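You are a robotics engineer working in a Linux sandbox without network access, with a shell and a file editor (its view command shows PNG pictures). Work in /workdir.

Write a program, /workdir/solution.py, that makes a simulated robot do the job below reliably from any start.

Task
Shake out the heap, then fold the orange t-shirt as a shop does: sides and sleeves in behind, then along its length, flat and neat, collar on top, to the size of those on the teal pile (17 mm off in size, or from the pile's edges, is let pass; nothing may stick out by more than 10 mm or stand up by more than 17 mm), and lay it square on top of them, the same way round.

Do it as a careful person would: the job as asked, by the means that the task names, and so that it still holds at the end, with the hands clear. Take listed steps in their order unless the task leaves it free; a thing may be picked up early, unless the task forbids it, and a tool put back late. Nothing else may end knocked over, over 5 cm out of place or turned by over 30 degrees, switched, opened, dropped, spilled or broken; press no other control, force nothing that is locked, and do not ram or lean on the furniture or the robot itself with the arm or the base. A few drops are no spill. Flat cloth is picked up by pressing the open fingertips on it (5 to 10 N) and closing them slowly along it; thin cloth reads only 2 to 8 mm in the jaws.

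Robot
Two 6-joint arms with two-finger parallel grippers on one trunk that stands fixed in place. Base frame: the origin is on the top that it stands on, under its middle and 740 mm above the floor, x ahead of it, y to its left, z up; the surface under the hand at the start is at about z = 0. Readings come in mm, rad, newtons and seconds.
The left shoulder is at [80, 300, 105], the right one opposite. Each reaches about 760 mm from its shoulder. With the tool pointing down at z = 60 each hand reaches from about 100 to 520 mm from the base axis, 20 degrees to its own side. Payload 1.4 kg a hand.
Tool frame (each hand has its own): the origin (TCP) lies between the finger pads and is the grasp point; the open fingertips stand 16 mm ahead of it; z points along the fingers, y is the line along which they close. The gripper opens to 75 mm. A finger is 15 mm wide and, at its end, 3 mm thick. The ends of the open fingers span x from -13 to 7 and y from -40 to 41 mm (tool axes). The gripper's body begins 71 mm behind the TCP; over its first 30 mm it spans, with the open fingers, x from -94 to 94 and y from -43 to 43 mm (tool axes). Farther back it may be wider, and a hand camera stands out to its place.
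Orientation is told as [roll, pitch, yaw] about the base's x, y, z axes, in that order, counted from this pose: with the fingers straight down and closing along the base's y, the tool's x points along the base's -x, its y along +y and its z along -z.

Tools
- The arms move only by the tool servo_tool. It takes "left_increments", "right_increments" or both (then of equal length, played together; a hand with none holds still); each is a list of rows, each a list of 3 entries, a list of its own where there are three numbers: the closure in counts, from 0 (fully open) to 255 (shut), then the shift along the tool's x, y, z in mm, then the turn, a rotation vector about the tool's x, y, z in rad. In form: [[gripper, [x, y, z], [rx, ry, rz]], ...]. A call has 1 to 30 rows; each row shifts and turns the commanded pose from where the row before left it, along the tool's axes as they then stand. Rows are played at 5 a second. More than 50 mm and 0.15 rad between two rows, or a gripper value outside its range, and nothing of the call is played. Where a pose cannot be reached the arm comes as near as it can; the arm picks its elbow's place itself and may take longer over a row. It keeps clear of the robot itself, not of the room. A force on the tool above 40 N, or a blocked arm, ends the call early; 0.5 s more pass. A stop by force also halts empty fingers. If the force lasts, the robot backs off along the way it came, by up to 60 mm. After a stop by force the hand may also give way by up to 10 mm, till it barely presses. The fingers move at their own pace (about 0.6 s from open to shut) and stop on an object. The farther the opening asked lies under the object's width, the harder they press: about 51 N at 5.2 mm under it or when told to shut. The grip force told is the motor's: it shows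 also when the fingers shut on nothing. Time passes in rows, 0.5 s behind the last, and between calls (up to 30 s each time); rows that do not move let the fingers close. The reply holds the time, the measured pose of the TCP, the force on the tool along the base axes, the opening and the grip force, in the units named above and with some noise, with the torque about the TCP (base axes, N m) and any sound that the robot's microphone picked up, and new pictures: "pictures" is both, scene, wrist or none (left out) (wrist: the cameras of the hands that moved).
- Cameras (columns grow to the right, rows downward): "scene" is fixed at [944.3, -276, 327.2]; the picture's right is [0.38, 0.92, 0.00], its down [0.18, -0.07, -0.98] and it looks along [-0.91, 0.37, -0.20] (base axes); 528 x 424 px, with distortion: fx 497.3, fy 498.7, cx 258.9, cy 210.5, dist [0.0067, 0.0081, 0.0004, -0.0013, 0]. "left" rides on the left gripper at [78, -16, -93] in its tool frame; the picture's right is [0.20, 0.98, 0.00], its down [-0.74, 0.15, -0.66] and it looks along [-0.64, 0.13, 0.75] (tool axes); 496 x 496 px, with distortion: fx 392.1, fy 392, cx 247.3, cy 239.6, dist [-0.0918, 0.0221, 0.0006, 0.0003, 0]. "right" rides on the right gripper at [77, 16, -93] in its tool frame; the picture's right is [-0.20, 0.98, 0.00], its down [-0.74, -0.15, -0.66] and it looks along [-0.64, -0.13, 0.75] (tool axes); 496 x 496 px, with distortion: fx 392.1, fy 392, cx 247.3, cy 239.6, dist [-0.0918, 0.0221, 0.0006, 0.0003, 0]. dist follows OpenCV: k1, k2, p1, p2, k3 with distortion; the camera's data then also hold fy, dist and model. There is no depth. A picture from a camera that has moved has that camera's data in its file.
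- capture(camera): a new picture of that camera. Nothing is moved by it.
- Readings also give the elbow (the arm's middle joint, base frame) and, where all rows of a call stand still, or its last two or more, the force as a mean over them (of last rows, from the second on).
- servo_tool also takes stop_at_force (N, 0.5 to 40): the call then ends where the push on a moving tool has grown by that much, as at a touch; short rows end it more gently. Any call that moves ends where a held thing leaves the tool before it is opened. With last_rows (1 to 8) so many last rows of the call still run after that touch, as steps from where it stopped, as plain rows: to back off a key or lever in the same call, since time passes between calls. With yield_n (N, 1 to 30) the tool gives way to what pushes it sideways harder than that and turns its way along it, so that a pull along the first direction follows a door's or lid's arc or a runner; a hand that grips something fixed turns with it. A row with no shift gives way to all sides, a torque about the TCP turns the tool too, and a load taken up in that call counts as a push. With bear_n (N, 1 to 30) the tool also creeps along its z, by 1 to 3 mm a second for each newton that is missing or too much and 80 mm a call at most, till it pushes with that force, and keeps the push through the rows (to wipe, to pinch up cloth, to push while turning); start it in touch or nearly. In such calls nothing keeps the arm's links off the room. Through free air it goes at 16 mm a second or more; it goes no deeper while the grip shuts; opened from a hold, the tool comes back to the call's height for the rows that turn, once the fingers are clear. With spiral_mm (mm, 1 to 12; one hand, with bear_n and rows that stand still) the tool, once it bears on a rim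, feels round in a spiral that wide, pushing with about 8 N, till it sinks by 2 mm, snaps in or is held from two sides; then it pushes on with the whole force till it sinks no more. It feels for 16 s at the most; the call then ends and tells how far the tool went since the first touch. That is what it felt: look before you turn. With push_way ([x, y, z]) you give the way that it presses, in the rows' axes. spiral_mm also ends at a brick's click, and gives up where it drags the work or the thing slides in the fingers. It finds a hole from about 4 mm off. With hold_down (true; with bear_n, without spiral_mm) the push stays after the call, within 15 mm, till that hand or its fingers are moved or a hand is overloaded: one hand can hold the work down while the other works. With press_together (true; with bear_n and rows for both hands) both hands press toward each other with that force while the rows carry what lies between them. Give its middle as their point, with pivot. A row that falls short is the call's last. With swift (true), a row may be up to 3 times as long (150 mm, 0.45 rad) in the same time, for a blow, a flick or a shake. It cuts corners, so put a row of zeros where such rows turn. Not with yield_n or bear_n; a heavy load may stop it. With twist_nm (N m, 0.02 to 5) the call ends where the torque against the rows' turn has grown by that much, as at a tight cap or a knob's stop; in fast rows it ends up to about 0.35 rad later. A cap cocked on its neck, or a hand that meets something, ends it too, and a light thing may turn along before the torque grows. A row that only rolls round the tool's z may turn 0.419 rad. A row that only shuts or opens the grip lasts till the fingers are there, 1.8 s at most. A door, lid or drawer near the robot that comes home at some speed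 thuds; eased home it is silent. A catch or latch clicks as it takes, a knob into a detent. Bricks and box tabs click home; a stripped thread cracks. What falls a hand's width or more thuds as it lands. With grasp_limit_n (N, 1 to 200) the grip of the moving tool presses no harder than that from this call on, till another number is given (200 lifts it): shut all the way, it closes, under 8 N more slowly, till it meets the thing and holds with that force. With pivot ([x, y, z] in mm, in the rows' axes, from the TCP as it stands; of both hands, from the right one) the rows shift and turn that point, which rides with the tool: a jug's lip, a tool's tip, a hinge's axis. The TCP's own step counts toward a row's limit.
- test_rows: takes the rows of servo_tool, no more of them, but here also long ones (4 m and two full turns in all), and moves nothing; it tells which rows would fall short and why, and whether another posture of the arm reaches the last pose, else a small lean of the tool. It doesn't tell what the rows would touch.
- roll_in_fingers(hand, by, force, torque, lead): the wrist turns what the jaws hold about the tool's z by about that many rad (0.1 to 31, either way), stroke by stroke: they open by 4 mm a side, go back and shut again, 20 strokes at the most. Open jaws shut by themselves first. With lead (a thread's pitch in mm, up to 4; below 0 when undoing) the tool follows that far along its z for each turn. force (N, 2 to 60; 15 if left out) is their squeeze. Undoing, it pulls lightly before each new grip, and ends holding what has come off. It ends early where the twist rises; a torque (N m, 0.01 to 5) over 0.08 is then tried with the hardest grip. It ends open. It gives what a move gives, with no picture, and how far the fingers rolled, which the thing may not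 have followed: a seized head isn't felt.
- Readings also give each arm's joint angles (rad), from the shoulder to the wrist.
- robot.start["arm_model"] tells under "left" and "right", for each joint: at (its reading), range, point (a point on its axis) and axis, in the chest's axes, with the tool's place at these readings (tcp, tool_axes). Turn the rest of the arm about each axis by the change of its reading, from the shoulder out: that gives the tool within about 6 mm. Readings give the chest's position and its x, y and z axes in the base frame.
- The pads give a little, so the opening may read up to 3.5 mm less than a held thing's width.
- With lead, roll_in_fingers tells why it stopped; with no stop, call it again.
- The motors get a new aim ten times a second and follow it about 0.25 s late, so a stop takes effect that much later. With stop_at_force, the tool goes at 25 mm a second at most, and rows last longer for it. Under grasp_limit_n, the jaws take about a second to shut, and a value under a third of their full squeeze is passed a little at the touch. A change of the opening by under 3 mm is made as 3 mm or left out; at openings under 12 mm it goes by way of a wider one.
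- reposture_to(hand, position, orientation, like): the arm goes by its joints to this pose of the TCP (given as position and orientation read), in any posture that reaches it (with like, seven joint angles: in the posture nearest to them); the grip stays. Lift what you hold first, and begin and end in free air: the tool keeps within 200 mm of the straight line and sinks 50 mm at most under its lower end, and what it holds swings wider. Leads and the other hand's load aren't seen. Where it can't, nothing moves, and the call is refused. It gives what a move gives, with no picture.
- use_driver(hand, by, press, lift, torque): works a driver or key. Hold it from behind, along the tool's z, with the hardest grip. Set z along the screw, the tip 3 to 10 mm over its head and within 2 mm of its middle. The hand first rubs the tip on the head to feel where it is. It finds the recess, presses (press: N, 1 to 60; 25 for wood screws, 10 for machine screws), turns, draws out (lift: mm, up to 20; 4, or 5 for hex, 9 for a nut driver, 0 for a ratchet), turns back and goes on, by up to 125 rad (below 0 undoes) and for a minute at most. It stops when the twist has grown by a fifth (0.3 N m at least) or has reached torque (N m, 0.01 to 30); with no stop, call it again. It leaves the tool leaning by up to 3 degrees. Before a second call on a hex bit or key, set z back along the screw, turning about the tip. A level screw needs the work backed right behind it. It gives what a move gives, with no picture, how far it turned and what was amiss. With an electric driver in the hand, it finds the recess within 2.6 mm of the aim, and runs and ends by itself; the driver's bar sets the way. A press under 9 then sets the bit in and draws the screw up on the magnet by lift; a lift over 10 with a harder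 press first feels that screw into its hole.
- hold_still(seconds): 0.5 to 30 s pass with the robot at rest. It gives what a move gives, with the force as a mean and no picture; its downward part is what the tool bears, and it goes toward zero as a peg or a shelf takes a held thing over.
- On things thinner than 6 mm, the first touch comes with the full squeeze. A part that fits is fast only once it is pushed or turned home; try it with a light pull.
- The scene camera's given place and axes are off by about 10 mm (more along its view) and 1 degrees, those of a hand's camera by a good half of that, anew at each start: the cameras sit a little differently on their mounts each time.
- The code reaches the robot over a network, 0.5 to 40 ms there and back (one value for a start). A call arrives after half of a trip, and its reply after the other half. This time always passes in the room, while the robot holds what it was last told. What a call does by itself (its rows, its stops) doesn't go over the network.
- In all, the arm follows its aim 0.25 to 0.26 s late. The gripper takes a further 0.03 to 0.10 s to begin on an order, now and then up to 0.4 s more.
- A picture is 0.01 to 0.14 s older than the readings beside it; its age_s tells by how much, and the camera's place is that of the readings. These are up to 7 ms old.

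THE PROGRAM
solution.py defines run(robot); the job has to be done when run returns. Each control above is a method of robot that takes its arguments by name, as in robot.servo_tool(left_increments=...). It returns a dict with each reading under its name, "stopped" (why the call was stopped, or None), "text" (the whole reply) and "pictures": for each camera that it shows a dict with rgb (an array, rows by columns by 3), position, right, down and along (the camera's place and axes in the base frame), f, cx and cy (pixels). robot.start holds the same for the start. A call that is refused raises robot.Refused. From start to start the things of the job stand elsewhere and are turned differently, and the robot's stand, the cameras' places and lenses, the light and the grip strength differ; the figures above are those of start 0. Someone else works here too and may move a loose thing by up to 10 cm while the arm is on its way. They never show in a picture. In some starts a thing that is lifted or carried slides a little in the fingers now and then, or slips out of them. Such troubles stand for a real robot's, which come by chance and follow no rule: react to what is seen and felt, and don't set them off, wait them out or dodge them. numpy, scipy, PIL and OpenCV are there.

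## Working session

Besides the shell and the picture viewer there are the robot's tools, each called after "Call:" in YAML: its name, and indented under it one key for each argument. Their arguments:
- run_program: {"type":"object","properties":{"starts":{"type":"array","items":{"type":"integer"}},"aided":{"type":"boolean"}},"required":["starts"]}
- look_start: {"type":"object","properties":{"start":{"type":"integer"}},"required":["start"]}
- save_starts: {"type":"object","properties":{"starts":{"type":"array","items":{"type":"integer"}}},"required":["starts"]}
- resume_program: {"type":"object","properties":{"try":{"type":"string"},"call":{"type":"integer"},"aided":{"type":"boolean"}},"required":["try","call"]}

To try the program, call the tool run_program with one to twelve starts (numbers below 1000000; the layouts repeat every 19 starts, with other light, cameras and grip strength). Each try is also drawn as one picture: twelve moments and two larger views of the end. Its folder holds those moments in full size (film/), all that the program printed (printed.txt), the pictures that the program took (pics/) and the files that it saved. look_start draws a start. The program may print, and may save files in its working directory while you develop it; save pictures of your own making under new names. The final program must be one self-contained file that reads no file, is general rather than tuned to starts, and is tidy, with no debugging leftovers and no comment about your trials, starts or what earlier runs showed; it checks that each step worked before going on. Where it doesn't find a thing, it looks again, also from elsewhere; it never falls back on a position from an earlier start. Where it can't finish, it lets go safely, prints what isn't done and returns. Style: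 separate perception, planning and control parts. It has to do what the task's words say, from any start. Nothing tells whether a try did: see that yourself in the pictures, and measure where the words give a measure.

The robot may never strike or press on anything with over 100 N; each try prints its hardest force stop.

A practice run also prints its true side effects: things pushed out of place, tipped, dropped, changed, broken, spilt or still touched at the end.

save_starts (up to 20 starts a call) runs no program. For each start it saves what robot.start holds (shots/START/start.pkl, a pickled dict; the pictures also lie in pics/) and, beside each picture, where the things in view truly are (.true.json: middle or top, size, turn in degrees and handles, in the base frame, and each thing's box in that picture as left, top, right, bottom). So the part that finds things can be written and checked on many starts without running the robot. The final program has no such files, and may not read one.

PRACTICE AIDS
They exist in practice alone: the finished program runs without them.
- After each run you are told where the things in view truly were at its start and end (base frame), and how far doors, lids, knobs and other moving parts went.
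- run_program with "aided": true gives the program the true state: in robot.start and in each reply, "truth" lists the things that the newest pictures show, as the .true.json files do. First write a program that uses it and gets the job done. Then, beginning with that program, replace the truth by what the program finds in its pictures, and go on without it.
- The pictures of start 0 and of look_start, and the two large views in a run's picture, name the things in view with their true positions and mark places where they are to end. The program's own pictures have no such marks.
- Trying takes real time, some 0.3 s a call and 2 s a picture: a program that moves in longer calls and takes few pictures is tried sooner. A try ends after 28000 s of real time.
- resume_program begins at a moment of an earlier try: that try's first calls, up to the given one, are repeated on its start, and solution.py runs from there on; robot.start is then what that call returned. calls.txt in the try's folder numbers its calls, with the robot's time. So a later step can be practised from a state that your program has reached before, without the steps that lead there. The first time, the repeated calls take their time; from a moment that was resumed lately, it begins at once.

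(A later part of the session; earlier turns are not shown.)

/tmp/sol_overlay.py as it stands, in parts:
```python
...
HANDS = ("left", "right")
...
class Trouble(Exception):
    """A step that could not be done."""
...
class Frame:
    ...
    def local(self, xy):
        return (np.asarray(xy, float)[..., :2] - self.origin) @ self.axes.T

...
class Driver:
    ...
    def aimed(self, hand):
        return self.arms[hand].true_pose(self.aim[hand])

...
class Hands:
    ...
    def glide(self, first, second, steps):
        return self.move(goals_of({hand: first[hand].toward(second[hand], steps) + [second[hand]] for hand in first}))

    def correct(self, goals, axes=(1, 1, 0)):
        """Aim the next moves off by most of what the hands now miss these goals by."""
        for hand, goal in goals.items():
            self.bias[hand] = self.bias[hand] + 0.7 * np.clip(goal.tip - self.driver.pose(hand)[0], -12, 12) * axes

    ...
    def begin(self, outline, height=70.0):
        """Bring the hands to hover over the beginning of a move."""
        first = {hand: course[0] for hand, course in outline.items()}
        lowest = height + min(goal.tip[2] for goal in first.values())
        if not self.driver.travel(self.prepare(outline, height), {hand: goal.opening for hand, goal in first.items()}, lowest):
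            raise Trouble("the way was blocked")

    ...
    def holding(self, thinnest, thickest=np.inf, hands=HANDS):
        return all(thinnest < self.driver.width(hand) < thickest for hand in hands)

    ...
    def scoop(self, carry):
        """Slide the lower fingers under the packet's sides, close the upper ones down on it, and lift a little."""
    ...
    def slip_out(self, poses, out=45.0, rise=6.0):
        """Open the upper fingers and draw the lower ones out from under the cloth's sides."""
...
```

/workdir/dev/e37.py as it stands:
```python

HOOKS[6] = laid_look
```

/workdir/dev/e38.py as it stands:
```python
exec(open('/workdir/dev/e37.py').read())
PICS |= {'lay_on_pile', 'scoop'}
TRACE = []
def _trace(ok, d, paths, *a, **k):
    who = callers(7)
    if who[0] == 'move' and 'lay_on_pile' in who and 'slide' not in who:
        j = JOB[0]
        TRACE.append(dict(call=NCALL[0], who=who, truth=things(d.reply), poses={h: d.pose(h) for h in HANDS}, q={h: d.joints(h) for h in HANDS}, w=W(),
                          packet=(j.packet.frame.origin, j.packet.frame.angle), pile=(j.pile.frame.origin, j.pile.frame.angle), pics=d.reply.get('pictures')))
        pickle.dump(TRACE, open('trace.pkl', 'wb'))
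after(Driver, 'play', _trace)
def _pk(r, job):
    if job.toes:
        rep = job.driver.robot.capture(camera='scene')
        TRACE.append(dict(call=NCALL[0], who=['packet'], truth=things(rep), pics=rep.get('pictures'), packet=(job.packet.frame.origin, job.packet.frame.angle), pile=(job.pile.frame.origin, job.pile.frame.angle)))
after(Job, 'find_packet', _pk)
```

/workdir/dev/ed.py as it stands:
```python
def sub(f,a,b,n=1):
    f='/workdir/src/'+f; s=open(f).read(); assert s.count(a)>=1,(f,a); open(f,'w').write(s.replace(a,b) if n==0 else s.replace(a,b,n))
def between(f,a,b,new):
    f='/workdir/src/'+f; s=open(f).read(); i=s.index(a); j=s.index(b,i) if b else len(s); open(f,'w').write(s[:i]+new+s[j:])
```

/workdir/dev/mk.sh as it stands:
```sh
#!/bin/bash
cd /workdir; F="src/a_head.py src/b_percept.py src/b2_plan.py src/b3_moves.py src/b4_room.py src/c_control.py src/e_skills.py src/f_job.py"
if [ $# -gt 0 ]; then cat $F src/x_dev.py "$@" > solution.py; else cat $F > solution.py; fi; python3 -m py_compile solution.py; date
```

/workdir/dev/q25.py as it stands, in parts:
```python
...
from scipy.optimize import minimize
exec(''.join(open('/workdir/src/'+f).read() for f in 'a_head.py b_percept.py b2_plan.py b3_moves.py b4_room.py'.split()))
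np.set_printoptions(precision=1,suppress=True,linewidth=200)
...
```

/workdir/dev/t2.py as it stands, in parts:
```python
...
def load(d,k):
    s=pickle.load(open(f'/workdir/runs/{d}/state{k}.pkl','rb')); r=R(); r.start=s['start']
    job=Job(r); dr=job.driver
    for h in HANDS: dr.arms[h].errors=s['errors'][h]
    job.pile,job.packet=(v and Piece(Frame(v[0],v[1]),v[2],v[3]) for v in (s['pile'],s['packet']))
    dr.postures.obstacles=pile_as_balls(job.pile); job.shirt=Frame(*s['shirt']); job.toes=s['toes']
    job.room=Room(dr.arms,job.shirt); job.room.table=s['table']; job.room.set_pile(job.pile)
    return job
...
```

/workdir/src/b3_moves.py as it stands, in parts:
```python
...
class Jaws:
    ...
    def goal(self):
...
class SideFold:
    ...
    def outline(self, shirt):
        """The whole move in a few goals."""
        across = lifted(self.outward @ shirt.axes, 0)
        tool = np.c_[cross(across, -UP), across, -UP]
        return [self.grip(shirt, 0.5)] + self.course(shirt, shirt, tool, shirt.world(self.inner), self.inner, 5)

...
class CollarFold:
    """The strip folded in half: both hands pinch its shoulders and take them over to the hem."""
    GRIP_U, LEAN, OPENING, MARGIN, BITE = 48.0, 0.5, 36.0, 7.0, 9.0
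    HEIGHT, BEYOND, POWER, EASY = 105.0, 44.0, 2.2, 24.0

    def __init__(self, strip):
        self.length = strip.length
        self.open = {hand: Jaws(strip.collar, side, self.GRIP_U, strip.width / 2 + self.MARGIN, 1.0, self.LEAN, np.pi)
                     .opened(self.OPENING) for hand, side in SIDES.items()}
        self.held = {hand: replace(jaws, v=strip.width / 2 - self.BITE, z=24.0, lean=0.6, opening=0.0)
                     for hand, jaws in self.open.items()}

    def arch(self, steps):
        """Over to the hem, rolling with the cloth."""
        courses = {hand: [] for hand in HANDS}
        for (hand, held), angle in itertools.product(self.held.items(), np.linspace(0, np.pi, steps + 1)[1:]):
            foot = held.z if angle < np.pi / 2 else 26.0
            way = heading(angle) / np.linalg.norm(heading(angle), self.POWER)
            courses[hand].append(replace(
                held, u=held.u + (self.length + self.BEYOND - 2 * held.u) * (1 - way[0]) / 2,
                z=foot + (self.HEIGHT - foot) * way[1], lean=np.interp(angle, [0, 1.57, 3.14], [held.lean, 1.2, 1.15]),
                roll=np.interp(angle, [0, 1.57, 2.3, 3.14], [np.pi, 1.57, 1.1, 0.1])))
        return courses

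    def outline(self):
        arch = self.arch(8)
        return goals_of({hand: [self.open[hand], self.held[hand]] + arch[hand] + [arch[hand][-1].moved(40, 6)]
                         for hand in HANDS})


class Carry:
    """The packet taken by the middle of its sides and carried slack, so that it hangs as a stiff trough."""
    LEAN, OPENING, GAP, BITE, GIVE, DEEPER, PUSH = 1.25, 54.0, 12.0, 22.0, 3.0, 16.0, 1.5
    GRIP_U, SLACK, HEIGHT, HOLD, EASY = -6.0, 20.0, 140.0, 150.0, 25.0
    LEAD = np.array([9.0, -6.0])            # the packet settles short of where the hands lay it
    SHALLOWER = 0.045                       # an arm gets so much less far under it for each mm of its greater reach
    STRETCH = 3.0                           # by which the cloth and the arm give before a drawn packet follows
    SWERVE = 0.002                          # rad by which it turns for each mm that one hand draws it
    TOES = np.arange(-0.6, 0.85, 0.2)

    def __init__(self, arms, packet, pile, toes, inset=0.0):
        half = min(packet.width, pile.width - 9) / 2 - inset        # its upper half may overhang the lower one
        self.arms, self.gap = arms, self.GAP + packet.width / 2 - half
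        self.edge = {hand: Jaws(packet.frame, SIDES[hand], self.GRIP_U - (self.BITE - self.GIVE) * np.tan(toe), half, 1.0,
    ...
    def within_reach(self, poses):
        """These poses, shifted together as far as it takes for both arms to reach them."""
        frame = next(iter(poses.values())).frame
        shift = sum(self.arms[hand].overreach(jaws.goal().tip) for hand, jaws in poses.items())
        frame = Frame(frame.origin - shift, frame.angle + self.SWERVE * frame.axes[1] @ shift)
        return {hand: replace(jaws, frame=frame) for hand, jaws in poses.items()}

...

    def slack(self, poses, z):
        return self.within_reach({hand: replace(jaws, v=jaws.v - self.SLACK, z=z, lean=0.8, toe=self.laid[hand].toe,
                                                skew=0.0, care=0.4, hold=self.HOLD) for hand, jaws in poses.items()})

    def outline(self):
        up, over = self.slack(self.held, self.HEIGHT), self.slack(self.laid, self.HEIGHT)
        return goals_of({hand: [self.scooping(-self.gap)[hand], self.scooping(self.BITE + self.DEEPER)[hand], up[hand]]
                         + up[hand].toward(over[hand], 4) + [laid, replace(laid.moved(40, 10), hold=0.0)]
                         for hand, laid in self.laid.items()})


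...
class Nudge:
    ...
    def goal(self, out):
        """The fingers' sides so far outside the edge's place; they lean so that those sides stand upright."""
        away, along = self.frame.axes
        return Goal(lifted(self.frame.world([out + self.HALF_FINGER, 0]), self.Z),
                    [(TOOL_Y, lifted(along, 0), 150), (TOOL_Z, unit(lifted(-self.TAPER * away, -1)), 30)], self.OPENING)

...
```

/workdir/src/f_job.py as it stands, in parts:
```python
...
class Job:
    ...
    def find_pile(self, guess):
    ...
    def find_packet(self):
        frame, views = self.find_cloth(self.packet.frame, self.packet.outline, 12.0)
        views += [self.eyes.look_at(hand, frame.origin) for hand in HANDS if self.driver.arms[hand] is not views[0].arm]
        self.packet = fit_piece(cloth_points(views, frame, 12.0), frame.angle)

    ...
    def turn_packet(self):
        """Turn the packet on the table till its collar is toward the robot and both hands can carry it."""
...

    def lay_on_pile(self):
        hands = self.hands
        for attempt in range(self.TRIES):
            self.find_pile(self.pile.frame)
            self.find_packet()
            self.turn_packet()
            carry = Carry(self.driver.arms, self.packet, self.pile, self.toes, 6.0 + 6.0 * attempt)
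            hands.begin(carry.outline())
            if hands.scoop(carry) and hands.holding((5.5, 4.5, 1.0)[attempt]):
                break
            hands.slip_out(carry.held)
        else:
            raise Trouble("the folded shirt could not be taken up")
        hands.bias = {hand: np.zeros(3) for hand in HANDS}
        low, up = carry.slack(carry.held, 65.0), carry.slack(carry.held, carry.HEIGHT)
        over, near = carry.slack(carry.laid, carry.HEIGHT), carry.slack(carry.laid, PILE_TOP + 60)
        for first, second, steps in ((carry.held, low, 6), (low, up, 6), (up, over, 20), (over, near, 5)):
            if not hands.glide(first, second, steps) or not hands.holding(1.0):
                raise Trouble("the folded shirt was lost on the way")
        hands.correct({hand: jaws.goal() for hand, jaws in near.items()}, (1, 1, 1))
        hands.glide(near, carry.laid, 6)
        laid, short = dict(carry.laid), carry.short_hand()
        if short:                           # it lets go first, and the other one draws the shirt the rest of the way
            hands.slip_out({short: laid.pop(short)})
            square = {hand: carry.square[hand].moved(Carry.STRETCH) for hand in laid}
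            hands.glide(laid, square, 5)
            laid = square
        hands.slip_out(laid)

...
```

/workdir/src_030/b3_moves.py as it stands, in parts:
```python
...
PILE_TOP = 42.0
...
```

```bash
cd /workdir && cp src_bak_ctx13/b3_moves.py src/b3_moves.py && python3 - <<'E'
exec(open('/workdir/dev/ed.py').read())
f='b3_moves.py'
sub(f,"HEIGHT, BEYOND, POWER, EASY = 105.0, 44.0,","HEIGHT, BEYOND, POWER, EASY = 105.0, 48.0,")
sub(f,'''    SHALLOWER = 0.045 ''','''    SHORT, PAST = -24.0, 8.0                # it is set down early and drawn on, which pulls out a collar that curls under
    SHALLOWER = 0.045 ''')
sub(f,'''    def slack(self, poses, z):''','''    def lying(self, ahead):
        """The hands with the packet flat on the pile, so far beyond its place."""
        return self.within_reach({hand: replace(jaws, u=jaws.u + ahead) for hand, jaws in self.laid.items()})

    def slack(self, poses, z):''')
sub(f,"self.slack(self.laid, self.HEIGHT)\n        return goals_of","self.slack(self.lying(self.SHORT), self.HEIGHT)\n        return goals_of")
f='f_job.py'
between(f,"    def lay_on_pile(self):","        laid, short = dict",'''    def take_up_packet(self):
        """Scoop the packet up and lift it off the table. Returns the carry, and where the hands now are."""
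        hands = self.hands
        for attempt in range(self.TRIES):
            self.find_pile(self.pile.frame)
            self.find_packet()
            self.turn_packet()
            carry = Carry(self.driver.arms, self.packet, self.pile, self.toes, 6.0 + 6.0 * attempt)
            hands.begin(carry.outline())
            if hands.scoop(carry) and hands.holding((5.5, 4.5, 1.0)[attempt]):
                hands.bias = {hand: np.zeros(3) for hand in HANDS}
                low = carry.slack(carry.held, 65.0)
                if hands.glide(carry.held, low, 6) and hands.holding(1.0):
                    return carry, low
                hands.glide(low, carry.held, 6)
            hands.slip_out(carry.held)
        raise Trouble("the folded shirt could not be taken up")

    def lay_on_pile(self):
        hands = self.hands
        carry, low = self.take_up_packet()
        early, past = carry.lying(carry.SHORT), carry.lying(carry.PAST)
        up, over, near = carry.slack(low, carry.HEIGHT), carry.slack(early, carry.HEIGHT), carry.slack(early, PILE_TOP + 60)
        for first, second, steps in ((low, up, 6), (up, over, 20), (over, near, 5)):
            if not hands.glide(first, second, steps) or not hands.holding(1.0):
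                raise Trouble("the folded shirt was lost on the way")
        hands.correct({hand: jaws.goal() for hand, jaws in near.items()}, (1, 1, 1))
        for first, second, steps in ((near, early, 6), (early, past, 7), (past, carry.laid, 2)):
            hands.glide(first, second, steps)
''')
sub(f,"carry.slack(low, carry.HEIGHT)","carry.slack(carry.held, carry.HEIGHT)")
E
grep -n "lay_on_pile" dev/e38.py dev/t1.py dev/t2.py; cat dev/t1.py dev/t2.py; sed -n '/def take_up_packet/,/def finish/p' src/f_job.py
```

```text
dev/e38.py:2:PICS |= {'lay_on_pile', 'scoop'}
dev/e38.py:6:    if who[0] == 'move' and 'lay_on_pile' in who and 'slide' not in who:
import pickle,glob,sys
exec(open('/workdir/solution.py').read())
np.set_printoptions(precision=1,suppress=True)
class R: pass
for d in sys.argv[1:]:
    s=pickle.load(open(f'/workdir/runs/{d}/state6.pkl','rb')); r=R(); r.start=s['start']
    job=Job(r); dr=job.driver
    for h in HANDS: dr.arms[h].errors=s['errors'][h]
    pile,packet=(Piece(Frame(v[0],v[1]),v[2],v[3]) for v in (s['pile'],s['packet']))
    dr.postures.obstacles=pile_as_balls(pile)
    toes=Carry.best_toes(Postures(dr.arms),packet,pile); print(d,toes,s['toes'])
    c=Carry(dr.arms,packet,pile,s['toes'],6.0)
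    cost,q,fl=dr.postures.search(c.outline()); print(cost,fl)
    g={h:[j.goal().flipped() if h in fl else j.goal()]*2 for h,j in c.scooping(c.BITE,0,0).items()}
    p,_,_=dr.postures.follow(g,q)
    print({h:(round(j.u,1),round(j.toe,2),round(j.frame.angle,2)) for h,j in c.laid.items()})
    c.taken({h:dr.arms[h].true_pose(p[h][-1][0]) for h in HANDS})
    print({h:(round(j.u,1),round(j.toe,2),round(j.frame.angle,2)) for h,j in c.laid.items()}, dr.postures.search(c.outline())[0])
    for a,dep in ((np.pi/2,pile.width),(-np.pi/2,pile.width),(0,pile.length)):
        n=Nudge(pile.frame.at([0,0],a).at([dep/2,30]),8.)
        print('nudge',[round(dr.postures.search({h:n.outline()})[0],1) for h in HANDS])
import pickle,glob,sys,time
exec(open('/workdir/solution.py').read())
np.set_printoptions(precision=2,suppress=True,linewidth=200)
class R: pass
def load(d,k):
    s=pickle.load(open(f'/workdir/runs/{d}/state{k}.pkl','rb')); r=R(); r.start=s['start']
    job=Job(r); dr=job.driver
    for h in HANDS: dr.arms[h].errors=s['errors'][h]
    job.pile,job.packet=(v and Piece(Frame(v[0],v[1]),v[2],v[3]) for v in (s['pile'],s['packet']))
    dr.postures.obstacles=pile_as_balls(job.pile); job.shirt=Frame(*s['shirt']); job.toes=s['toes']
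    job.room=Room(dr.arms,job.shirt); job.room.table=s['table']; job.room.set_pile(job.pile)
    return job
if __name__=='__main__':
    job=load('054_start90',1); dr=job.driver; P=dr.postures
    sl=Slide(Frame(np.array([322.,-93]),-0.14),Frame(np.array([322.,-11]),0.06),{'left':(np.array([177.,126]),np.pi/2),'right':(np.array([-142.,126]),np.pi/2)},3.)
    dr.aim={h:Arm.PARK for h in HANDS}
    ends=job.hands.prepare(sl.outline()); print(ends)
    best=None
    for x in range(60,400,20):
        for y in range(-400,0,20):
            q=job.eyes.posture_for('left',np.array([x,y],float),Eyes.WRISTS[1]); e=np.linalg.norm(dr.arms['left'].true_pose(q)[0]-[175.9,-161.9,302.5])
            if best is None or e<best[0]: best=e,q,x,y
    print(best)
    for start in ({'left':best[1],'right':Arm.PARK},{h:Arm.PARK for h in HANDS}):
        routes,miss=P.transit(ends,start,73.); print(miss)
        for a,b in zip(routes['left'],routes['right']):
            L,Rr=Body(dr.arms['left'],a),Body(dr.arms['right'],b)
            gap=(np.linalg.norm(L.balls[:,None]-Rr.balls,axis=2)-Body.RADII[:,None]-Body.RADII).min()
            print(a,b,L.tip.round(),Rr.tip.round(),round(gap))
    def take_up_packet(self):
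        """Scoop the packet up and lift it off the table. Returns the carry, and where the hands now are."""
        hands = self.hands
        for attempt in range(self.TRIES):
            self.find_pile(self.pile.frame)
            self.find_packet()
            self.turn_packet()
            carry = Carry(self.driver.arms, self.packet, self.pile, self.toes, 6.0 + 6.0 * attempt)
            hands.begin(carry.outline())
            if hands.scoop(carry) and hands.holding((5.5, 4.5, 1.0)[attempt]):
                hands.bias = {hand: np.zeros(3) for hand in HANDS}
                low = carry.slack(carry.held, 65.0)
                if hands.glide(carry.held, low, 6) and hands.holding(1.0):
                    return carry, low
                hands.glide(low, carry.held, 6)
            hands.slip_out(carry.held)
        raise Trouble("the folded shirt could not be taken up")

    def lay_on_pile(self):
        hands = self.hands
        carry, low = self.take_up_packet()
        early, past = carry.lying(carry.SHORT), carry.lying(carry.PAST)
        up, over, near = carry.slack(carry.held, carry.HEIGHT), carry.slack(early, carry.HEIGHT), carry.slack(early, PILE_TOP + 60)
        for first, second, steps in ((low, up, 6), (up, over, 20), (over, near, 5)):
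            if not hands.glide(first, second, steps) or not hands.holding(1.0):
                raise Trouble("the folded shirt was lost on the way")
        hands.correct({hand: jaws.goal() for hand, jaws in near.items()}, (1, 1, 1))
        for first, second, steps in ((near, early, 6), (early, past, 7), (past, carry.laid, 2)):
            hands.glide(first, second, steps)
        laid, short = dict(carry.laid), carry.short_hand()
        if short:                           # it lets go first, and the other one draws the shirt the rest of the way
            hands.slip_out({short: laid.pop(short)})
            square = {hand: carry.square[hand].moved(Carry.STRETCH) for hand in laid}
            hands.glide(laid, square, 5)
            laid = square
        hands.slip_out(laid)

    def finish(self):
```

```bash
cd /workdir && cat src/c_control.py src/b2_plan.py
```

```text
# ---------------------------------------------------------------- control

def other_hand(hand):
    return HANDS[hand == HANDS[0]]


def closure(opening):
    return int(np.clip(round(255 * (1 - opening / FULL_OPEN)), 0, 255))


class Driver:
    """Moves the arms along paths given in true coordinates, and keeps what they report.

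    A path is a list of (joint readings, opening in mm), one for each row.
    """
    ROW_MM, ROW_RAD = 48.0, 0.145

    def __init__(self, robot):
        self.robot, self.reply = robot, robot.start
        chest = np.array(self.reply["chest position"])
        self.arms = {hand: Arm(self.reply["arm_model"][hand], chest) for hand in HANDS}
        self.postures, self.aim, self.told = Postures(self.arms), {}, {}
        self.opening, self.adrift = dict.fromkeys(HANDS, FULL_OPEN), set()
        for hand in HANDS:
            self.take_up(hand)

    def joints(self, hand):
        return np.array(self.reply[hand + "_joint angles"])[Arm.JOINTS]

    def pose(self, hand):
        return self.arms[hand].true_pose(self.joints(hand))

    def aimed(self, hand):
        return self.arms[hand].true_pose(self.aim[hand])

    def width(self, hand):
        return self.reply[hand + "_gripper_width"]

    def take_up(self, hand):
        """Count the next rows from where the hand stands."""
        self.aim[hand] = self.joints(hand)
        self.told[hand] = self.arms[hand].chain(self.aim[hand])[:2]

    def anchor(self, hand):
        """After a call that was cut short, the arm's aim is only roughly known. In free air, give it anew."""
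        self.take_up(hand)
        (tcp, tool), like = self.told[hand], np.insert(self.aim[hand], 2, 0.0)
        try:
            self.reply = self.robot.reposture_to(hand=hand, position=tcp.tolist(), like=like.tolist(),
                                                 orientation=Rotation.from_matrix(tool @ TOOL_DOWN).as_euler("xyz").tolist())
            self.adrift.remove(hand)
        except self.robot.Refused:
            pass

    def rows_between(self, hand, first, second, pace=1.0):
        (p0, r0), (p1, r1) = (self.arms[hand].chain(q)[:2] for q in (first, second))
        return max(np.linalg.norm(p1 - p0) / self.ROW_MM, np.linalg.norm(turn_between(r0, r1)) / self.ROW_RAD) / pace

    def play(self, paths, pictures="none", swift=False, **options):
        """Play the hands' paths together. Returns whether they were played to the end as asked."""
        count = max(len(path) for path in paths.values())
        paths = {hand: path + path[-1:] * (count - len(path)) for hand, path in paths.items()}
        last, steps = {hand: self.aim[hand] for hand in paths}, []
        for k in range(count):
            for parts in itertools.count(1):
                cuts = {hand: np.linspace(last[hand], path[k][0], parts + 1) for hand, path in paths.items()}
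                if all(self.rows_between(hand, *pair, 3 if swift else 1) <= 1
                       for hand, cut in cuts.items() for pair in zip(cut, cut[1:])):
                    break
            steps += [{hand: (cuts[hand][part + 1], path[k][1]) for hand, path in paths.items()} for part in range(parts)]
            last = {hand: path[k][0] for hand, path in paths.items()}
        if swift:
            options["swift"] = True
        for first in range(0, len(steps), 30):
            rows = {hand + "_increments": [self.row(hand, *step[hand]) for step in steps[first:first + 30]]
                    for hand in paths}
            self.reply = self.robot.servo_tool(pictures=pictures if first + 30 >= len(steps) else "none",
                                               **rows, **options)
            if self.reply["stopped"] or "hand out of reach" in self.reply["text"]:
                self.postures.body_gap += 6 * ("meet the robot's body" in self.reply["text"] and self.postures.body_gap < 30)
                self.adrift.update(paths)
                for hand in paths:
                    self.take_up(hand)
                return False
        return True

    def row(self, hand, q, opening):
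        (p0, r0), (p1, r1) = self.told[hand], self.arms[hand].chain(q)[:2]
        self.told[hand], self.aim[hand], self.opening[hand] = (p1, r1), q, opening
        return [closure(opening), (r0.T @ (p1 - p0)).tolist(), (r0.T @ turn_between(r0, r1)).tolist()]

    def travel(self, ends, openings=None, lowest=75.0):
        """Take empty hands through free air to these readings: together, or else singly and by way of their parking places."""
        def singly(places):
            return all([self.fly({hand: places[hand]}, openings, lowest) for hand in ends])

        parked = dict.fromkeys(ends, Arm.PARK)
        return (self.fly(ends, openings, lowest)
                or any((singly(parked) or singly(parked)) and singly(ends) for _ in range(2)))

    def fly(self, ends, openings, lowest):
        for hand in self.adrift & set(ends):
            self.anchor(hand)
        routes, _ = self.postures.transit(ends, self.aim, lowest)
        count = len(next(iter(routes.values())))
        paths, last = {hand: [] for hand in ends}, dict(self.aim)
        for k in range(count):
            rows = int(max(self.rows_between(hand, last[hand], routes[hand][k], 2) for hand in ends)) + 1
            for hand in ends:
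                opening = (openings or self.opening)[hand]
                paths[hand] += [(q, opening) for q in np.linspace(last[hand], routes[hand][k], rows + 1)[1:]]
                last[hand] = routes[hand][k]
        return self.play({hand: path + path[-1:] for hand, path in paths.items()}, swift=True)

    def follow(self, courses, pictures="none", **options):
        """Take the hands along lists of goals."""
        paths, miss, _ = self.postures.follow(courses, self.aim)
        return self.play(paths, pictures, **options) and miss < 8

    def straight(self, hand, tip, rows, opening=None):
        """Goals along a straight line, with the tool as it stands."""
        start, tool = self.aimed(hand)
        wishes = [(TOOL_Y, tool[:, 1], 100), (TOOL_Z, tool[:, 2], 30)]
        return [Goal(place, wishes, self.opening[hand] if opening is None else opening)
                for place in np.linspace(start, tip, rows + 1)[1:]]

    def still(self, hand, rows=1, opening=None):
        return [(self.aim[hand], self.opening[hand] if opening is None else opening)] * rows


class Eyes:
    """Aims the hand cameras and takes views."""
    WRISTS = (1.44, 1.2, 1.9), (1.44, 1.94, -1.9)               # rolled either way, the camera looks down
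    ASLANT = (1.44, 0.85, 1.9), (1.2, 1.2, 1.9), (1.44, 1.55, 1.9)
    FREE_RAY = np.array([0.0, -0.25, 1.0])                      # the middle of what the fingers leave free
    HEIGHT = 410.0

    def __init__(self, driver):
        self.driver, self.mount, self.fingers = driver, {}, {}
        for hand in HANDS:
            place, axes = View(driver.reply["pictures"][hand]).given
            tcp, tool = driver.told[hand]
            self.mount[hand] = tool.T @ (place - tcp) - TIP, tool.T @ axes

    def posture_for(self, hand, target, wrist):
        """Joint readings, with the wrist's as given, from which the hand's camera looks down on the target."""
        arm, (place, axes) = self.driver.arms[hand], self.mount[hand]

        def misfit(q):
            tip, tool = arm.true_pose(np.r_[q, wrist])
            eye, ray = tip + tool @ place, tool @ axes @ self.FREE_RAY
            hit = eye[:2] - ray[:2] * eye[2] / min(ray[2], -0.2)
            return np.r_[hit - target, 2 * (eye[2] - self.HEIGHT), 3000 * (q[1] - np.clip(q[1], -0.42, 0.45))]

        q = np.array([bearing(target - arm.foot) * arm.axes[0, 2] - 0.35 * np.sign(wrist[2]), -0.2, 1.5])
        for _ in range(12):
            residual, jacobian = slopes(misfit, q)
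            q = q - np.clip(np.linalg.lstsq(jacobian, residual, rcond=None)[0], -0.25, 0.25)
        return self.driver.postures.cleared(hand, np.r_[q, wrist])

    def park(self, *hands):
        away = [hand for hand in hands if np.abs(self.driver.aim[hand] - Arm.PARK).max() > 0.05]
        if away:
            self.driver.travel({hand: Arm.PARK for hand in away}, dict.fromkeys(away, FULL_OPEN))

    def look_from(self, postures):
        """Move the given hands to these joint readings and, once they are at rest, take their cameras' views."""
        driver = self.driver
        driver.travel(postures, dict.fromkeys(postures, FULL_OPEN))
        driver.play({hand: driver.still(hand, 1, FULL_OPEN) for hand in postures}, "wrist")
        return [self.view(hand) for hand in postures]

    def view(self, hand):
        driver = self.driver
        view = View(driver.reply["pictures"][hand], driver.arms[hand], driver.joints(hand))
        if hand in self.fingers:
            view.labels[self.fingers[hand]] = HIDDEN
        for other in HANDS:
            tcp, _, points, _ = driver.arms[other].chain(driver.joints(other))
            foot = lifted(points[0], 0)
            view.hide_links([foot, *points[1:3]] if other == hand else [foot, *points[1:], tcp])
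        return view

    def look_at(self, hand, target, wrist=WRISTS[0]):
        self.park(other_hand(hand))
        return self.look_from({hand: self.posture_for(hand, np.asarray(target), wrist)})[0]

    def handiest(self, point):
        return min(HANDS, key=lambda hand: abs(np.linalg.norm(point - self.driver.arms[hand].foot) - 390))

    def look_over(self, points):
        """Views of these points, each by the hand that sees it best; the hand that is out begins."""
        order = sorted(HANDS, key=lambda hand: -np.abs(self.driver.aim[hand] - Arm.PARK).max())
        return [self.look_at(hand, point) for hand in order for point in points if self.handiest(point) == hand]

    def fill_in(self, views, outline):
        """These views, and others of what they leave hidden of an outline on the table."""
        points = np.linspace(outline, np.roll(outline, 1, 0), 12).reshape(1, -1, 2)
        points = np.dstack([points, np.full(points.shape[:2], CLOTH_Z)])
        for wrist in (self.WRISTS[1], self.ASLANT[0]):
            hidden = points[np.all([view.sample(view.labels, points) == HIDDEN for view in views], 0), :2]
            if len(hidden):
                target = np.median(hidden, 0)
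                views = views + [self.look_at(self.handiest(target), target, wrist)]
        return views

    def look_round(self, middle):
        """Views of a folded shirt from three sides, and one from over its far end."""
        hand = self.handiest(middle)
        away = unit(middle - self.driver.arms[hand].foot)
        return ([self.look_at(hand, middle + 15 * away, wrist) for wrist in self.ASLANT]
                + [self.look_at(hand, middle + 120 * away)])

    def sweep(self):
        """Views of all the table within reach."""
        def swung(angle):
            return np.r_[angle, -0.2, 1.45, self.WRISTS[0]]

        self.park(*HANDS)
        views = [view for angle in (-0.9, -0.35, 0.1) for view in self.look_from(dict.fromkeys(HANDS, swung(angle)))]
        for hand in HANDS:
            self.driver.travel({other_hand(hand): swung(-0.6)})
            views += self.look_from({hand: swung(0.6)})
        return views

    def study(self, hand, points):
        """Views of these points from many postures, high and low, from which the arm's errors show."""
        arm, views = self.driver.arms[hand], []
        reach = np.linalg.norm(points - arm.foot, axis=1)
        for wrist in self.WRISTS:
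            views += [self.look_at(hand, points[k], wrist) for k in np.argsort(reach * -wrist[2]) if 230 < reach[k] < 700]
        for k in {np.abs(reach - distance).argmin() for distance in (230, 400, 520)}:
            out = unit(points[k] - arm.foot)
            tip = arm.foot + out * np.clip(reach[k] - 40, 220, 500)
            goal = Goal(lifted(tip, 130), [(TOOL_Y, cross(UP, lifted(out, 0)), 50), (TOOL_Z, unit(lifted(0.42 * out, -1)), 50)])
            q, miss, _ = self.driver.postures.solve({hand: goal}, {hand: arm.seed(tip, 0.0)}, stay=1.0)
            if miss < 2 and reach[k] < 640:
                self.park(other_hand(hand))
                views += self.look_from(q)
        return views

    def learn_fingers(self, views):
        """Blank each hand's own fingers in its views from now on. Returns where their tips show."""
        tips = {}
        for hand in HANDS:
            own = [view for view in views if view.arm is self.driver.arms[hand]]
            mask, tips[hand] = find_fingers(own)
            self.fingers[hand] = grown(mask, 3)
            for view in own:
                view.labels[self.fingers[hand]] = HIDDEN
        return tips


# ---------------------------------------------------------------- planning: postures

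TOOL_X, TOOL_Y, TOOL_Z = np.eye(3)


def bounded_step(normal, gradient, low, high):
    """The step toward a quadratic cost's minimum; one by one, parts that would pass a bound are held at it."""
    step, free = np.zeros(len(gradient)), np.ones(len(gradient), bool)
    while free.any():
        step[free] = -np.linalg.solve(normal[free][:, free], gradient[free] + normal[free][:, ~free] @ step[~free])
        over = np.maximum(low - step, step - high)
        if over.max() <= 0:
            break
        worst = over.argmax()
        step[worst], free[worst] = np.clip(step[worst], low[worst], high[worst]), False
    return step


@dataclass
class Goal:
    """A place for the fingertips, and wishes: (tool axis, way it should point, weight in mm per rad)."""
    tip: np.ndarray
    wishes: list
    opening: float = 0.0
    firm: tuple = (5.0, 5.0, 5.0)

    def shifted(self, offset):
        return replace(self, tip=self.tip + offset)

    def flipped(self):
        """The same goal with the two fingers changed over."""
        return replace(self, wishes=[(axis * [-1, -1, 1], way, weight) for axis, way, weight in self.wishes])


class Body:
    """An arm at given readings as a set of balls, with how the joints move them."""
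    HAND = np.array([[-44, 0, -140], [-44, 0, -90], [-60, 22, -85], [-60, -22, -85], [-20, 0, -35],
                     [30, 0, -110], [78, 0, -93], [0, 0, 5]], float)
    RADII = np.array([45, 45, 65, 62, 36, 36, 44, 62, 40, 40, 40, 45, 45, 45, 45, 35, 35, 22, 15, 30, 12.0])
    MOVED = np.arange(6) < np.array([0, 0, 0, 1, 2, 2, 2, 2, 3, 3, 3, 3, 4] + [6] * 8)[:, None]
    BASE, WRIST = slice(0, 7), slice(12, None)
    WIDE = RADII + 40 * np.isin(np.arange(len(RADII)), (7, 8, 9))      # the other arm gives the elbow more room

    def __init__(self, arm, q):
        tcp, tool, points, axes = chain = arm.chain(q)
        rotation, shift = arm.correction(arm.posture(q, chain))
        self.tip, self.tool = rotation @ (tcp + tool @ TIP) + shift, rotation @ tool
        foot, forearm = lifted(arm.foot, 0), points[3] - points[2]
        share = np.array([[0.25], [0.5], [0.75], [1.0]])
        self.balls = np.vstack([foot + [[0, -70, 0], [0, 70, 0], [0, 0, 35]], points[1],
                                points[1] + share * (points[2] - points[1]),
                                points[2] + share * forearm + (1 - share) * 55 * unit(cross(forearm, axes[2])),
                                points[4], tcp + self.HAND @ tool.T])
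        self.heights = self.balls @ rotation[2] + shift[2]
        self.motion = cross(axes, self.balls[:, None] - points) * self.MOVED[..., None]
        self.tip_motion, self.axes = cross(axes, self.tip - points), axes


class Postures:
    """Finds joint readings that meet goals and keep clear of the robot, the table and the pile."""
    POLE = np.array([[14 - 0.084 * z, 0, z, 30] for z in range(0, 560, 40)])
    ARM_GAP, TABLE_GAP, JOINT_GAP, FINGER = 38.0, 6.0, 0.1, 20.0

    def __init__(self, arms, body_gap=18.0):
        self.arms, self.body_gap, self.obstacles = arms, body_gap, np.zeros((0, 4))
        self.reach = 102.0 + body_gap, 800.0

    def terms(self, bodies, goals):
        """Weighted misfits and their slopes by both arms' joints; the hard ones and the soft ones."""
        hard, soft = [], []

        def add(kind, misfit, weight, **slopes_by_hand):
            slope = np.zeros((len(misfit), 12))
            for name, block in slopes_by_hand.items():
                slope[:, 6 * HANDS.index(name):][:, :6] = block
            kind.append(weight * np.c_[misfit, slope])

        def too_near(first, radii, second, gap):
            offset = first[:, None] - second[:, :3]
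            distance = np.linalg.norm(offset, axis=2)
            short = distance - radii[:, None] - second[:, 3] - gap
            i, j = np.nonzero(short < 0)
            return i, j, short[i, j], (offset[i, j] / distance[i, j, None])[:, None]

        for hand, goal in goals.items():
            body = bodies[hand]
            add(hard, body.tip - goal.tip, np.c_[list(goal.firm)], **{hand: body.tip_motion.T})
            for axis, way, weight in goal.wishes:
                now = body.tool @ axis
                add(soft, now - way, weight, **{hand: cross(body.axes, now).T})
            balls, radii, motion = (part[Body.WRIST] for part in (body.balls, Body.RADII, body.motion))
            i, j, short, way = too_near(balls, radii, np.c_[body.balls, Body.RADII][Body.BASE], self.body_gap)
            add(hard, short, 3, **{hand: ((motion[i] - body.motion[j]) * way).sum(2)})
            i, _, short, way = too_near(body.balls[4:], Body.RADII[4:], self.POLE, self.body_gap)
            add(hard, short, 3, **{hand: (body.motion[4:][i] * way).sum(2)})
            i, _, short, way = too_near(balls[:-1], radii[:-1], self.obstacles, self.TABLE_GAP)
            add(hard, short, 3, **{hand: (motion[i] * way).sum(2)})
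            if goal.tip[2] < PILE_TOP:
                fingers = body.tip + np.outer([1, -1], body.tool[:, 1]) * goal.opening / 2
                _, _, short, way = too_near(fingers, np.full(2, self.FINGER), self.obstacles, self.TABLE_GAP)
                add(hard, short, 3, **{hand: (body.tip_motion * way).sum(2)})
            short = (body.heights - Body.RADII)[Body.WRIST][:-1] - self.TABLE_GAP
            add(hard, short[short < 0], 3, **{hand: motion[:-1][short < 0, :, 2]})
        if len(bodies) == 2:
            left, right = bodies["left"], bodies["right"]
            i, j, short, way = too_near(left.balls, Body.WIDE, np.c_[right.balls, Body.WIDE], self.ARM_GAP)
            add(hard, short, 3, left=(left.motion[i] * way).sum(2), right=-(right.motion[j] * way).sum(2))
        return np.vstack(hard), np.vstack([np.zeros((0, 13))] + soft)

    def solve(self, goals, start, rounds=25, stay=6.0):
        """Readings near the start that meet the goals, how far they miss (about mm), and the wishes' cost.

        Hands that have a start but no goal stand still and are kept clear of.
        """
        moving = [hand for hand in HANDS if hand in goals]
        columns = 1 + np.flatnonzero(np.repeat([hand in goals for hand in HANDS], 6))
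        low, high = (np.vstack([self.arms[hand].limits for hand in moving]) + [self.JOINT_GAP, -self.JOINT_GAP]).T
        first = np.concatenate([start[hand] for hand in moving])
        bodies = {hand: Body(self.arms[hand], q) for hand, q in start.items() if hand not in goals}
        q, best, damping = np.clip(first, low, high), None, 400.0
        for _ in range(rounds):
            bodies.update({hand: Body(self.arms[hand], part) for hand, part in zip(moving, q.reshape(-1, 6))})
            hard, soft = self.terms(bodies, goals)
            cost = hard[:, 0] @ hard[:, 0] + soft[:, 0] @ soft[:, 0] + stay ** 2 * (q - first) @ (q - first)
            if best is None or cost < best[0]:
                settled = best is not None and damping < 1000 and best[0] - cost < 0.01 * cost + 0.02
                best, damping = (cost, q, hard, soft), damping / 3
                if settled:
                    break
            else:
                damping = damping * 6 + 300
            _, q, hard, soft = best
            terms = np.vstack([hard, soft])
            slope = terms[:, columns]
            change = bounded_step(slope.T @ slope + (damping + stay ** 2) * np.eye(len(q)),
                                  slope.T @ terms[:, 0] + stay ** 2 * (q - first), low - q, high - q)
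            q = q + change * min(1.0, 0.35 / max(np.abs(change).max(), 1e-9))
        _, q, hard, soft = best
        return {**start, **dict(zip(moving, q.reshape(-1, 6)))}, np.linalg.norm(hard[:, 0]) / 3, np.linalg.norm(soft[:, 0])

    def cleared(self, hand, q):
        """These readings, changed only as far as it takes to keep the arm clear."""
        goal = Goal(self.arms[hand].true_pose(q)[0], [], firm=(0.1, 0.1, 0.1))
        return self.solve({hand: goal}, {hand: q}, stay=40.0)[0][hand]

    def follow(self, courses, start):
        """Paths along the hands' lists of goals, with the worst miss and the worst cost on the way."""
        paths, q, miss, cost = {hand: [] for hand in courses}, start, 0.0, 0.0
        for goals in zip(*courses.values()):
            q, this_miss, this_cost = self.solve(dict(zip(courses, goals)), q)
            miss, cost = max(miss, this_miss), max(cost, this_cost)
            for hand, goal in zip(courses, goals):
                paths[hand].append((q[hand], goal.opening))
        return paths, miss, cost

    def search(self, courses, limit=300.0):
        """The best way to begin these courses: its cost, its readings, and the hands that do it flipped.

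        A hand that has no course is taken to be parked.
        """
        options, best = {}, (np.inf, None, ())
        for hand, course in courses.items():
            options[hand] = self.beginnings(hand, course, limit)
            if not options[hand]:
                return best
        for choice in sorted(itertools.product(*options.values()), key=lambda parts: max(p[0] for p in parts)):
            if max(part[0] for part in choice) < best[0]:
                start = {**dict.fromkeys(HANDS, Arm.PARK), **{hand: part[1] for hand, part in zip(courses, choice)}}
                flipped = [hand for hand, part in zip(courses, choice) if part[2]]
                paths, miss, cost = self.follow({hand: [goal.flipped() if hand in flipped else goal for goal in course]
                                                 for hand, course in courses.items()}, start)
                if 10 * miss + cost < best[0]:
                    best = 10 * miss + cost, {hand: path[0][0] for hand, path in paths.items()}, flipped
        return best

    def beginnings(self, hand, course, limit=300.0):
        """Ways for one hand alone to begin a course: (cost, readings, flipped)."""
        arm, first, found = self.arms[hand], course[0], []
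        if not all(self.reach[0] < np.linalg.norm(goal.tip[:2] - arm.foot) < self.reach[1] for goal in course):
            return found
        rough = replace(first, wishes=[wish for wish in first.wishes if not wish[0][:2].any()])
        q = self.solve({hand: rough}, {hand: arm.seed(first.tip, 0.0)}, stay=1.0)[0][hand]
        _, tool, _, axes = arm.chain(q)
        for flipped in (False, True):
            goals = [goal.flipped() if flipped else goal for goal in course]
            axis, way, _ = next(wish for wish in goals[0].wishes if not wish[0][2])
            roll = wrap(q[5] + np.arctan2(cross(tool @ axis, way) @ axes[5], (tool @ axis) @ way))
            if abs(roll) < 2.7:
                start, miss, cost = self.solve({hand: goals[0]}, {hand: np.r_[q[:5], roll]}, 40, stay=1.0)
                if 10 * miss + cost < limit:
                    _, miss, cost = self.follow({hand: goals}, start)
                    found.append((10 * miss + cost, start[hand], flipped))
        return [option for option in found if option[0] < limit]

    def transit(self, ends, start, lowest):
        """Paths through free air to the end readings: evenly by the joints, bent round what is in the way."""
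        paths, miss, q = {hand: [] for hand in ends}, 0.0, dict(start)
        count = int(max(np.abs(ends[hand] - start[hand]).max() for hand in ends) / 0.25) + 1
        for left in range(count, 1, -1):
            q.update({hand: q[hand] + (ends[hand] - q[hand]) / left for hand in ends})
            tips = {hand: self.arms[hand].true_pose(q[hand])[0] for hand in ends}
            goals = {hand: Goal(lifted(tip, max(tip[2], lowest)), [], firm=(0.1, 0.1, 5.0 * (tip[2] < lowest) + 0.1))
                     for hand, tip in tips.items()}
            q, this_miss, _ = self.solve(goals, q, stay=40.0)
            miss = max(miss, this_miss)
            for hand in ends:
                paths[hand].append(q[hand])
        return {hand: paths[hand] + [ends[hand]] for hand in ends}, miss
```

```bash
cd /workdir && cat > dev/t9.py <<'E'
exec(open('/workdir/dev/t2.py').read().split("if __name__")[0])
def mock(job):
    dr=job.driver
    def servo_tool(**k):
        r=dict(dr.reply); r['stopped']=None; r['text']=''
        for h in HANDS:
            r[h+'_joint angles']=np.insert(dr.aim[h],2,0.); r[h+'_gripper_width']=max(dr.opening[h],6.5)
        print('   call',len(next(v for n,v in k.items() if 'incr' in n)),*[np.r_[job.pile.frame.local(dr.aimed(h)[0]),dr.aimed(h)[0][2]].round() for h in HANDS])
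        return r
    dr.robot.servo_tool=servo_tool
    job.find_pile=lambda *a:0; job.find_packet=lambda:0
for d in sys.argv[1:]:
    job=load(d,6); mock(job); print(d); job.lay_on_pile()
E
dev/mk.sh; time python3 dev/t9.py 055_start63 055_start88 055_start79
```

```text
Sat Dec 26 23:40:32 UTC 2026
055_start63
   call 4 [-118.  -21.  195.] [-114. -842.  206.]
   call 15 [  64. -339.   97.] [ -51. -498.   97.]
   call 4 [  64. -339.   37.] [ -51. -498.   37.]
   call 15 [  58. -390.   18.] [ -21. -475.   14.]
   call 8 [  57. -379.   -9.] [ -31. -482.  -15.]
   call 5 [  59. -383.   23.] [ -23. -476.   23.]
   call 7 [  46. -398.   65.] [ -10. -461.   65.]
   call 7 [  46. -398.  140.] [ -10. -461.  140.]
   call 21 [-24.  41. 140.] [-23. -44. 140.]
   call 6 [-24.  41. 102.] [-23. -44. 102.]
   call 7 [-24.  61.  60.] [-23. -64.  60.]
   call 8 [ 8. 61. 60.] [  9. -64.  60.]
   call 3 [-0. 61. 60.] [  1. -64.  60.]
   call 11 [-27.  97. 148.] [  -0. -109.  148.]
055_start88
   call 4 [ -85. -138.  195.] [ 131. -912.  195.]
   call 14 [ 178. -363.   97.] [  69. -522.   97.]
   call 4 [ 178. -363.   37.] [  69. -522.   37.]
   call 15 [ 179. -419.   18.] [  96. -497.   17.]
   call 8 [ 177. -409.   -9.] [  88. -507.  -13.]
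   call 5 [ 179. -412.   23.] [  91. -499.   23.]
   call 7 [ 165. -427.   65.] [ 105. -485.   65.]
   call 7 [ 165. -427.  140.] [ 105. -485.  140.]
   call 22 [-34. -11. 140.] [-19. -93. 140.]
   call 6 [-34. -11. 102.] [-19. -93. 102.]
   call 7 [-32.  26.  60.] [-17. -96.  60.]
   call 8 [-1. 26. 60.] [ 15. -96.  60.]
   call 3 [-8. 28. 60.] [  7. -95.  60.]
   call 11 [-8. 28. 60.] [  16. -139.  148.]
   call 6 [-0. 62. 60.] [  16. -139.  148.]
   call 11 [-33.  93. 148.] [  16. -139.  148.]
055_start79
   call 4 [257. 238. 195.] [-302. -372.  207.]
   call 13 [ -40. -350.   97.] [-218. -414.   97.]
   call 4 [ -40. -350.   37.] [-218. -414.   37.]
   call 15 [ -74. -377.   12.] [-177. -410.   20.]
   call 8 [ -66. -368.  -18.] [-187. -410.   -7.]
   call 5 [ -68. -374.   23.] [-184. -410.   23.]
   call 7 [ -87. -380.   65.] [-165. -404.   65.]
   call 7 [ -87. -380.  140.] [-165. -404.  140.]
   call 25 [-26.  50. 140.] [-23. -31. 140.]
   call 6 [-26.  50. 102.] [-23. -31. 102.]
   call 7 [-26.  70.  60.] [-23. -51.  60.]
   call 8 [ 6. 70. 60.] [  9. -51.  60.]
   call 3 [-2. 70. 60.] [  1. -51.  60.]
   call 11 [-22. 110. 148.] [-14. -94. 148.]
real	0m4.013s
user	0m4.082s
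sys	0m0.068s
```

```bash
cd /workdir && ls cache | tr '\n' ' '; dev/mk.sh dev/e38.py
```

```text
0.pkl 1.pkl 10.pkl 11.pkl 12.pkl 14.pkl 15.pkl 16.pkl 18.pkl 19.pkl 21.pkl 22.pkl 23.pkl 24.pkl 3.pkl 31.pkl 35.pkl 37.pkl 4.pkl 43.pkl 48.pkl 49.pkl 52.pkl 54.pkl 55.pkl 56.pkl 59.pkl 6.pkl 60.pkl 62.pkl 63.pkl 64.pkl 67.pkl 68.pkl 69.pkl 7.pkl 70.pkl 73.pkl 74.pkl 75.pkl 76.pkl 77.pkl 79.pkl 8.pkl 80.pkl 84.pkl 85.pkl 86.pkl 88.pkl 9.pkl 90.pkl 91.pkl 92.pkl 94.pkl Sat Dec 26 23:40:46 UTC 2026
```

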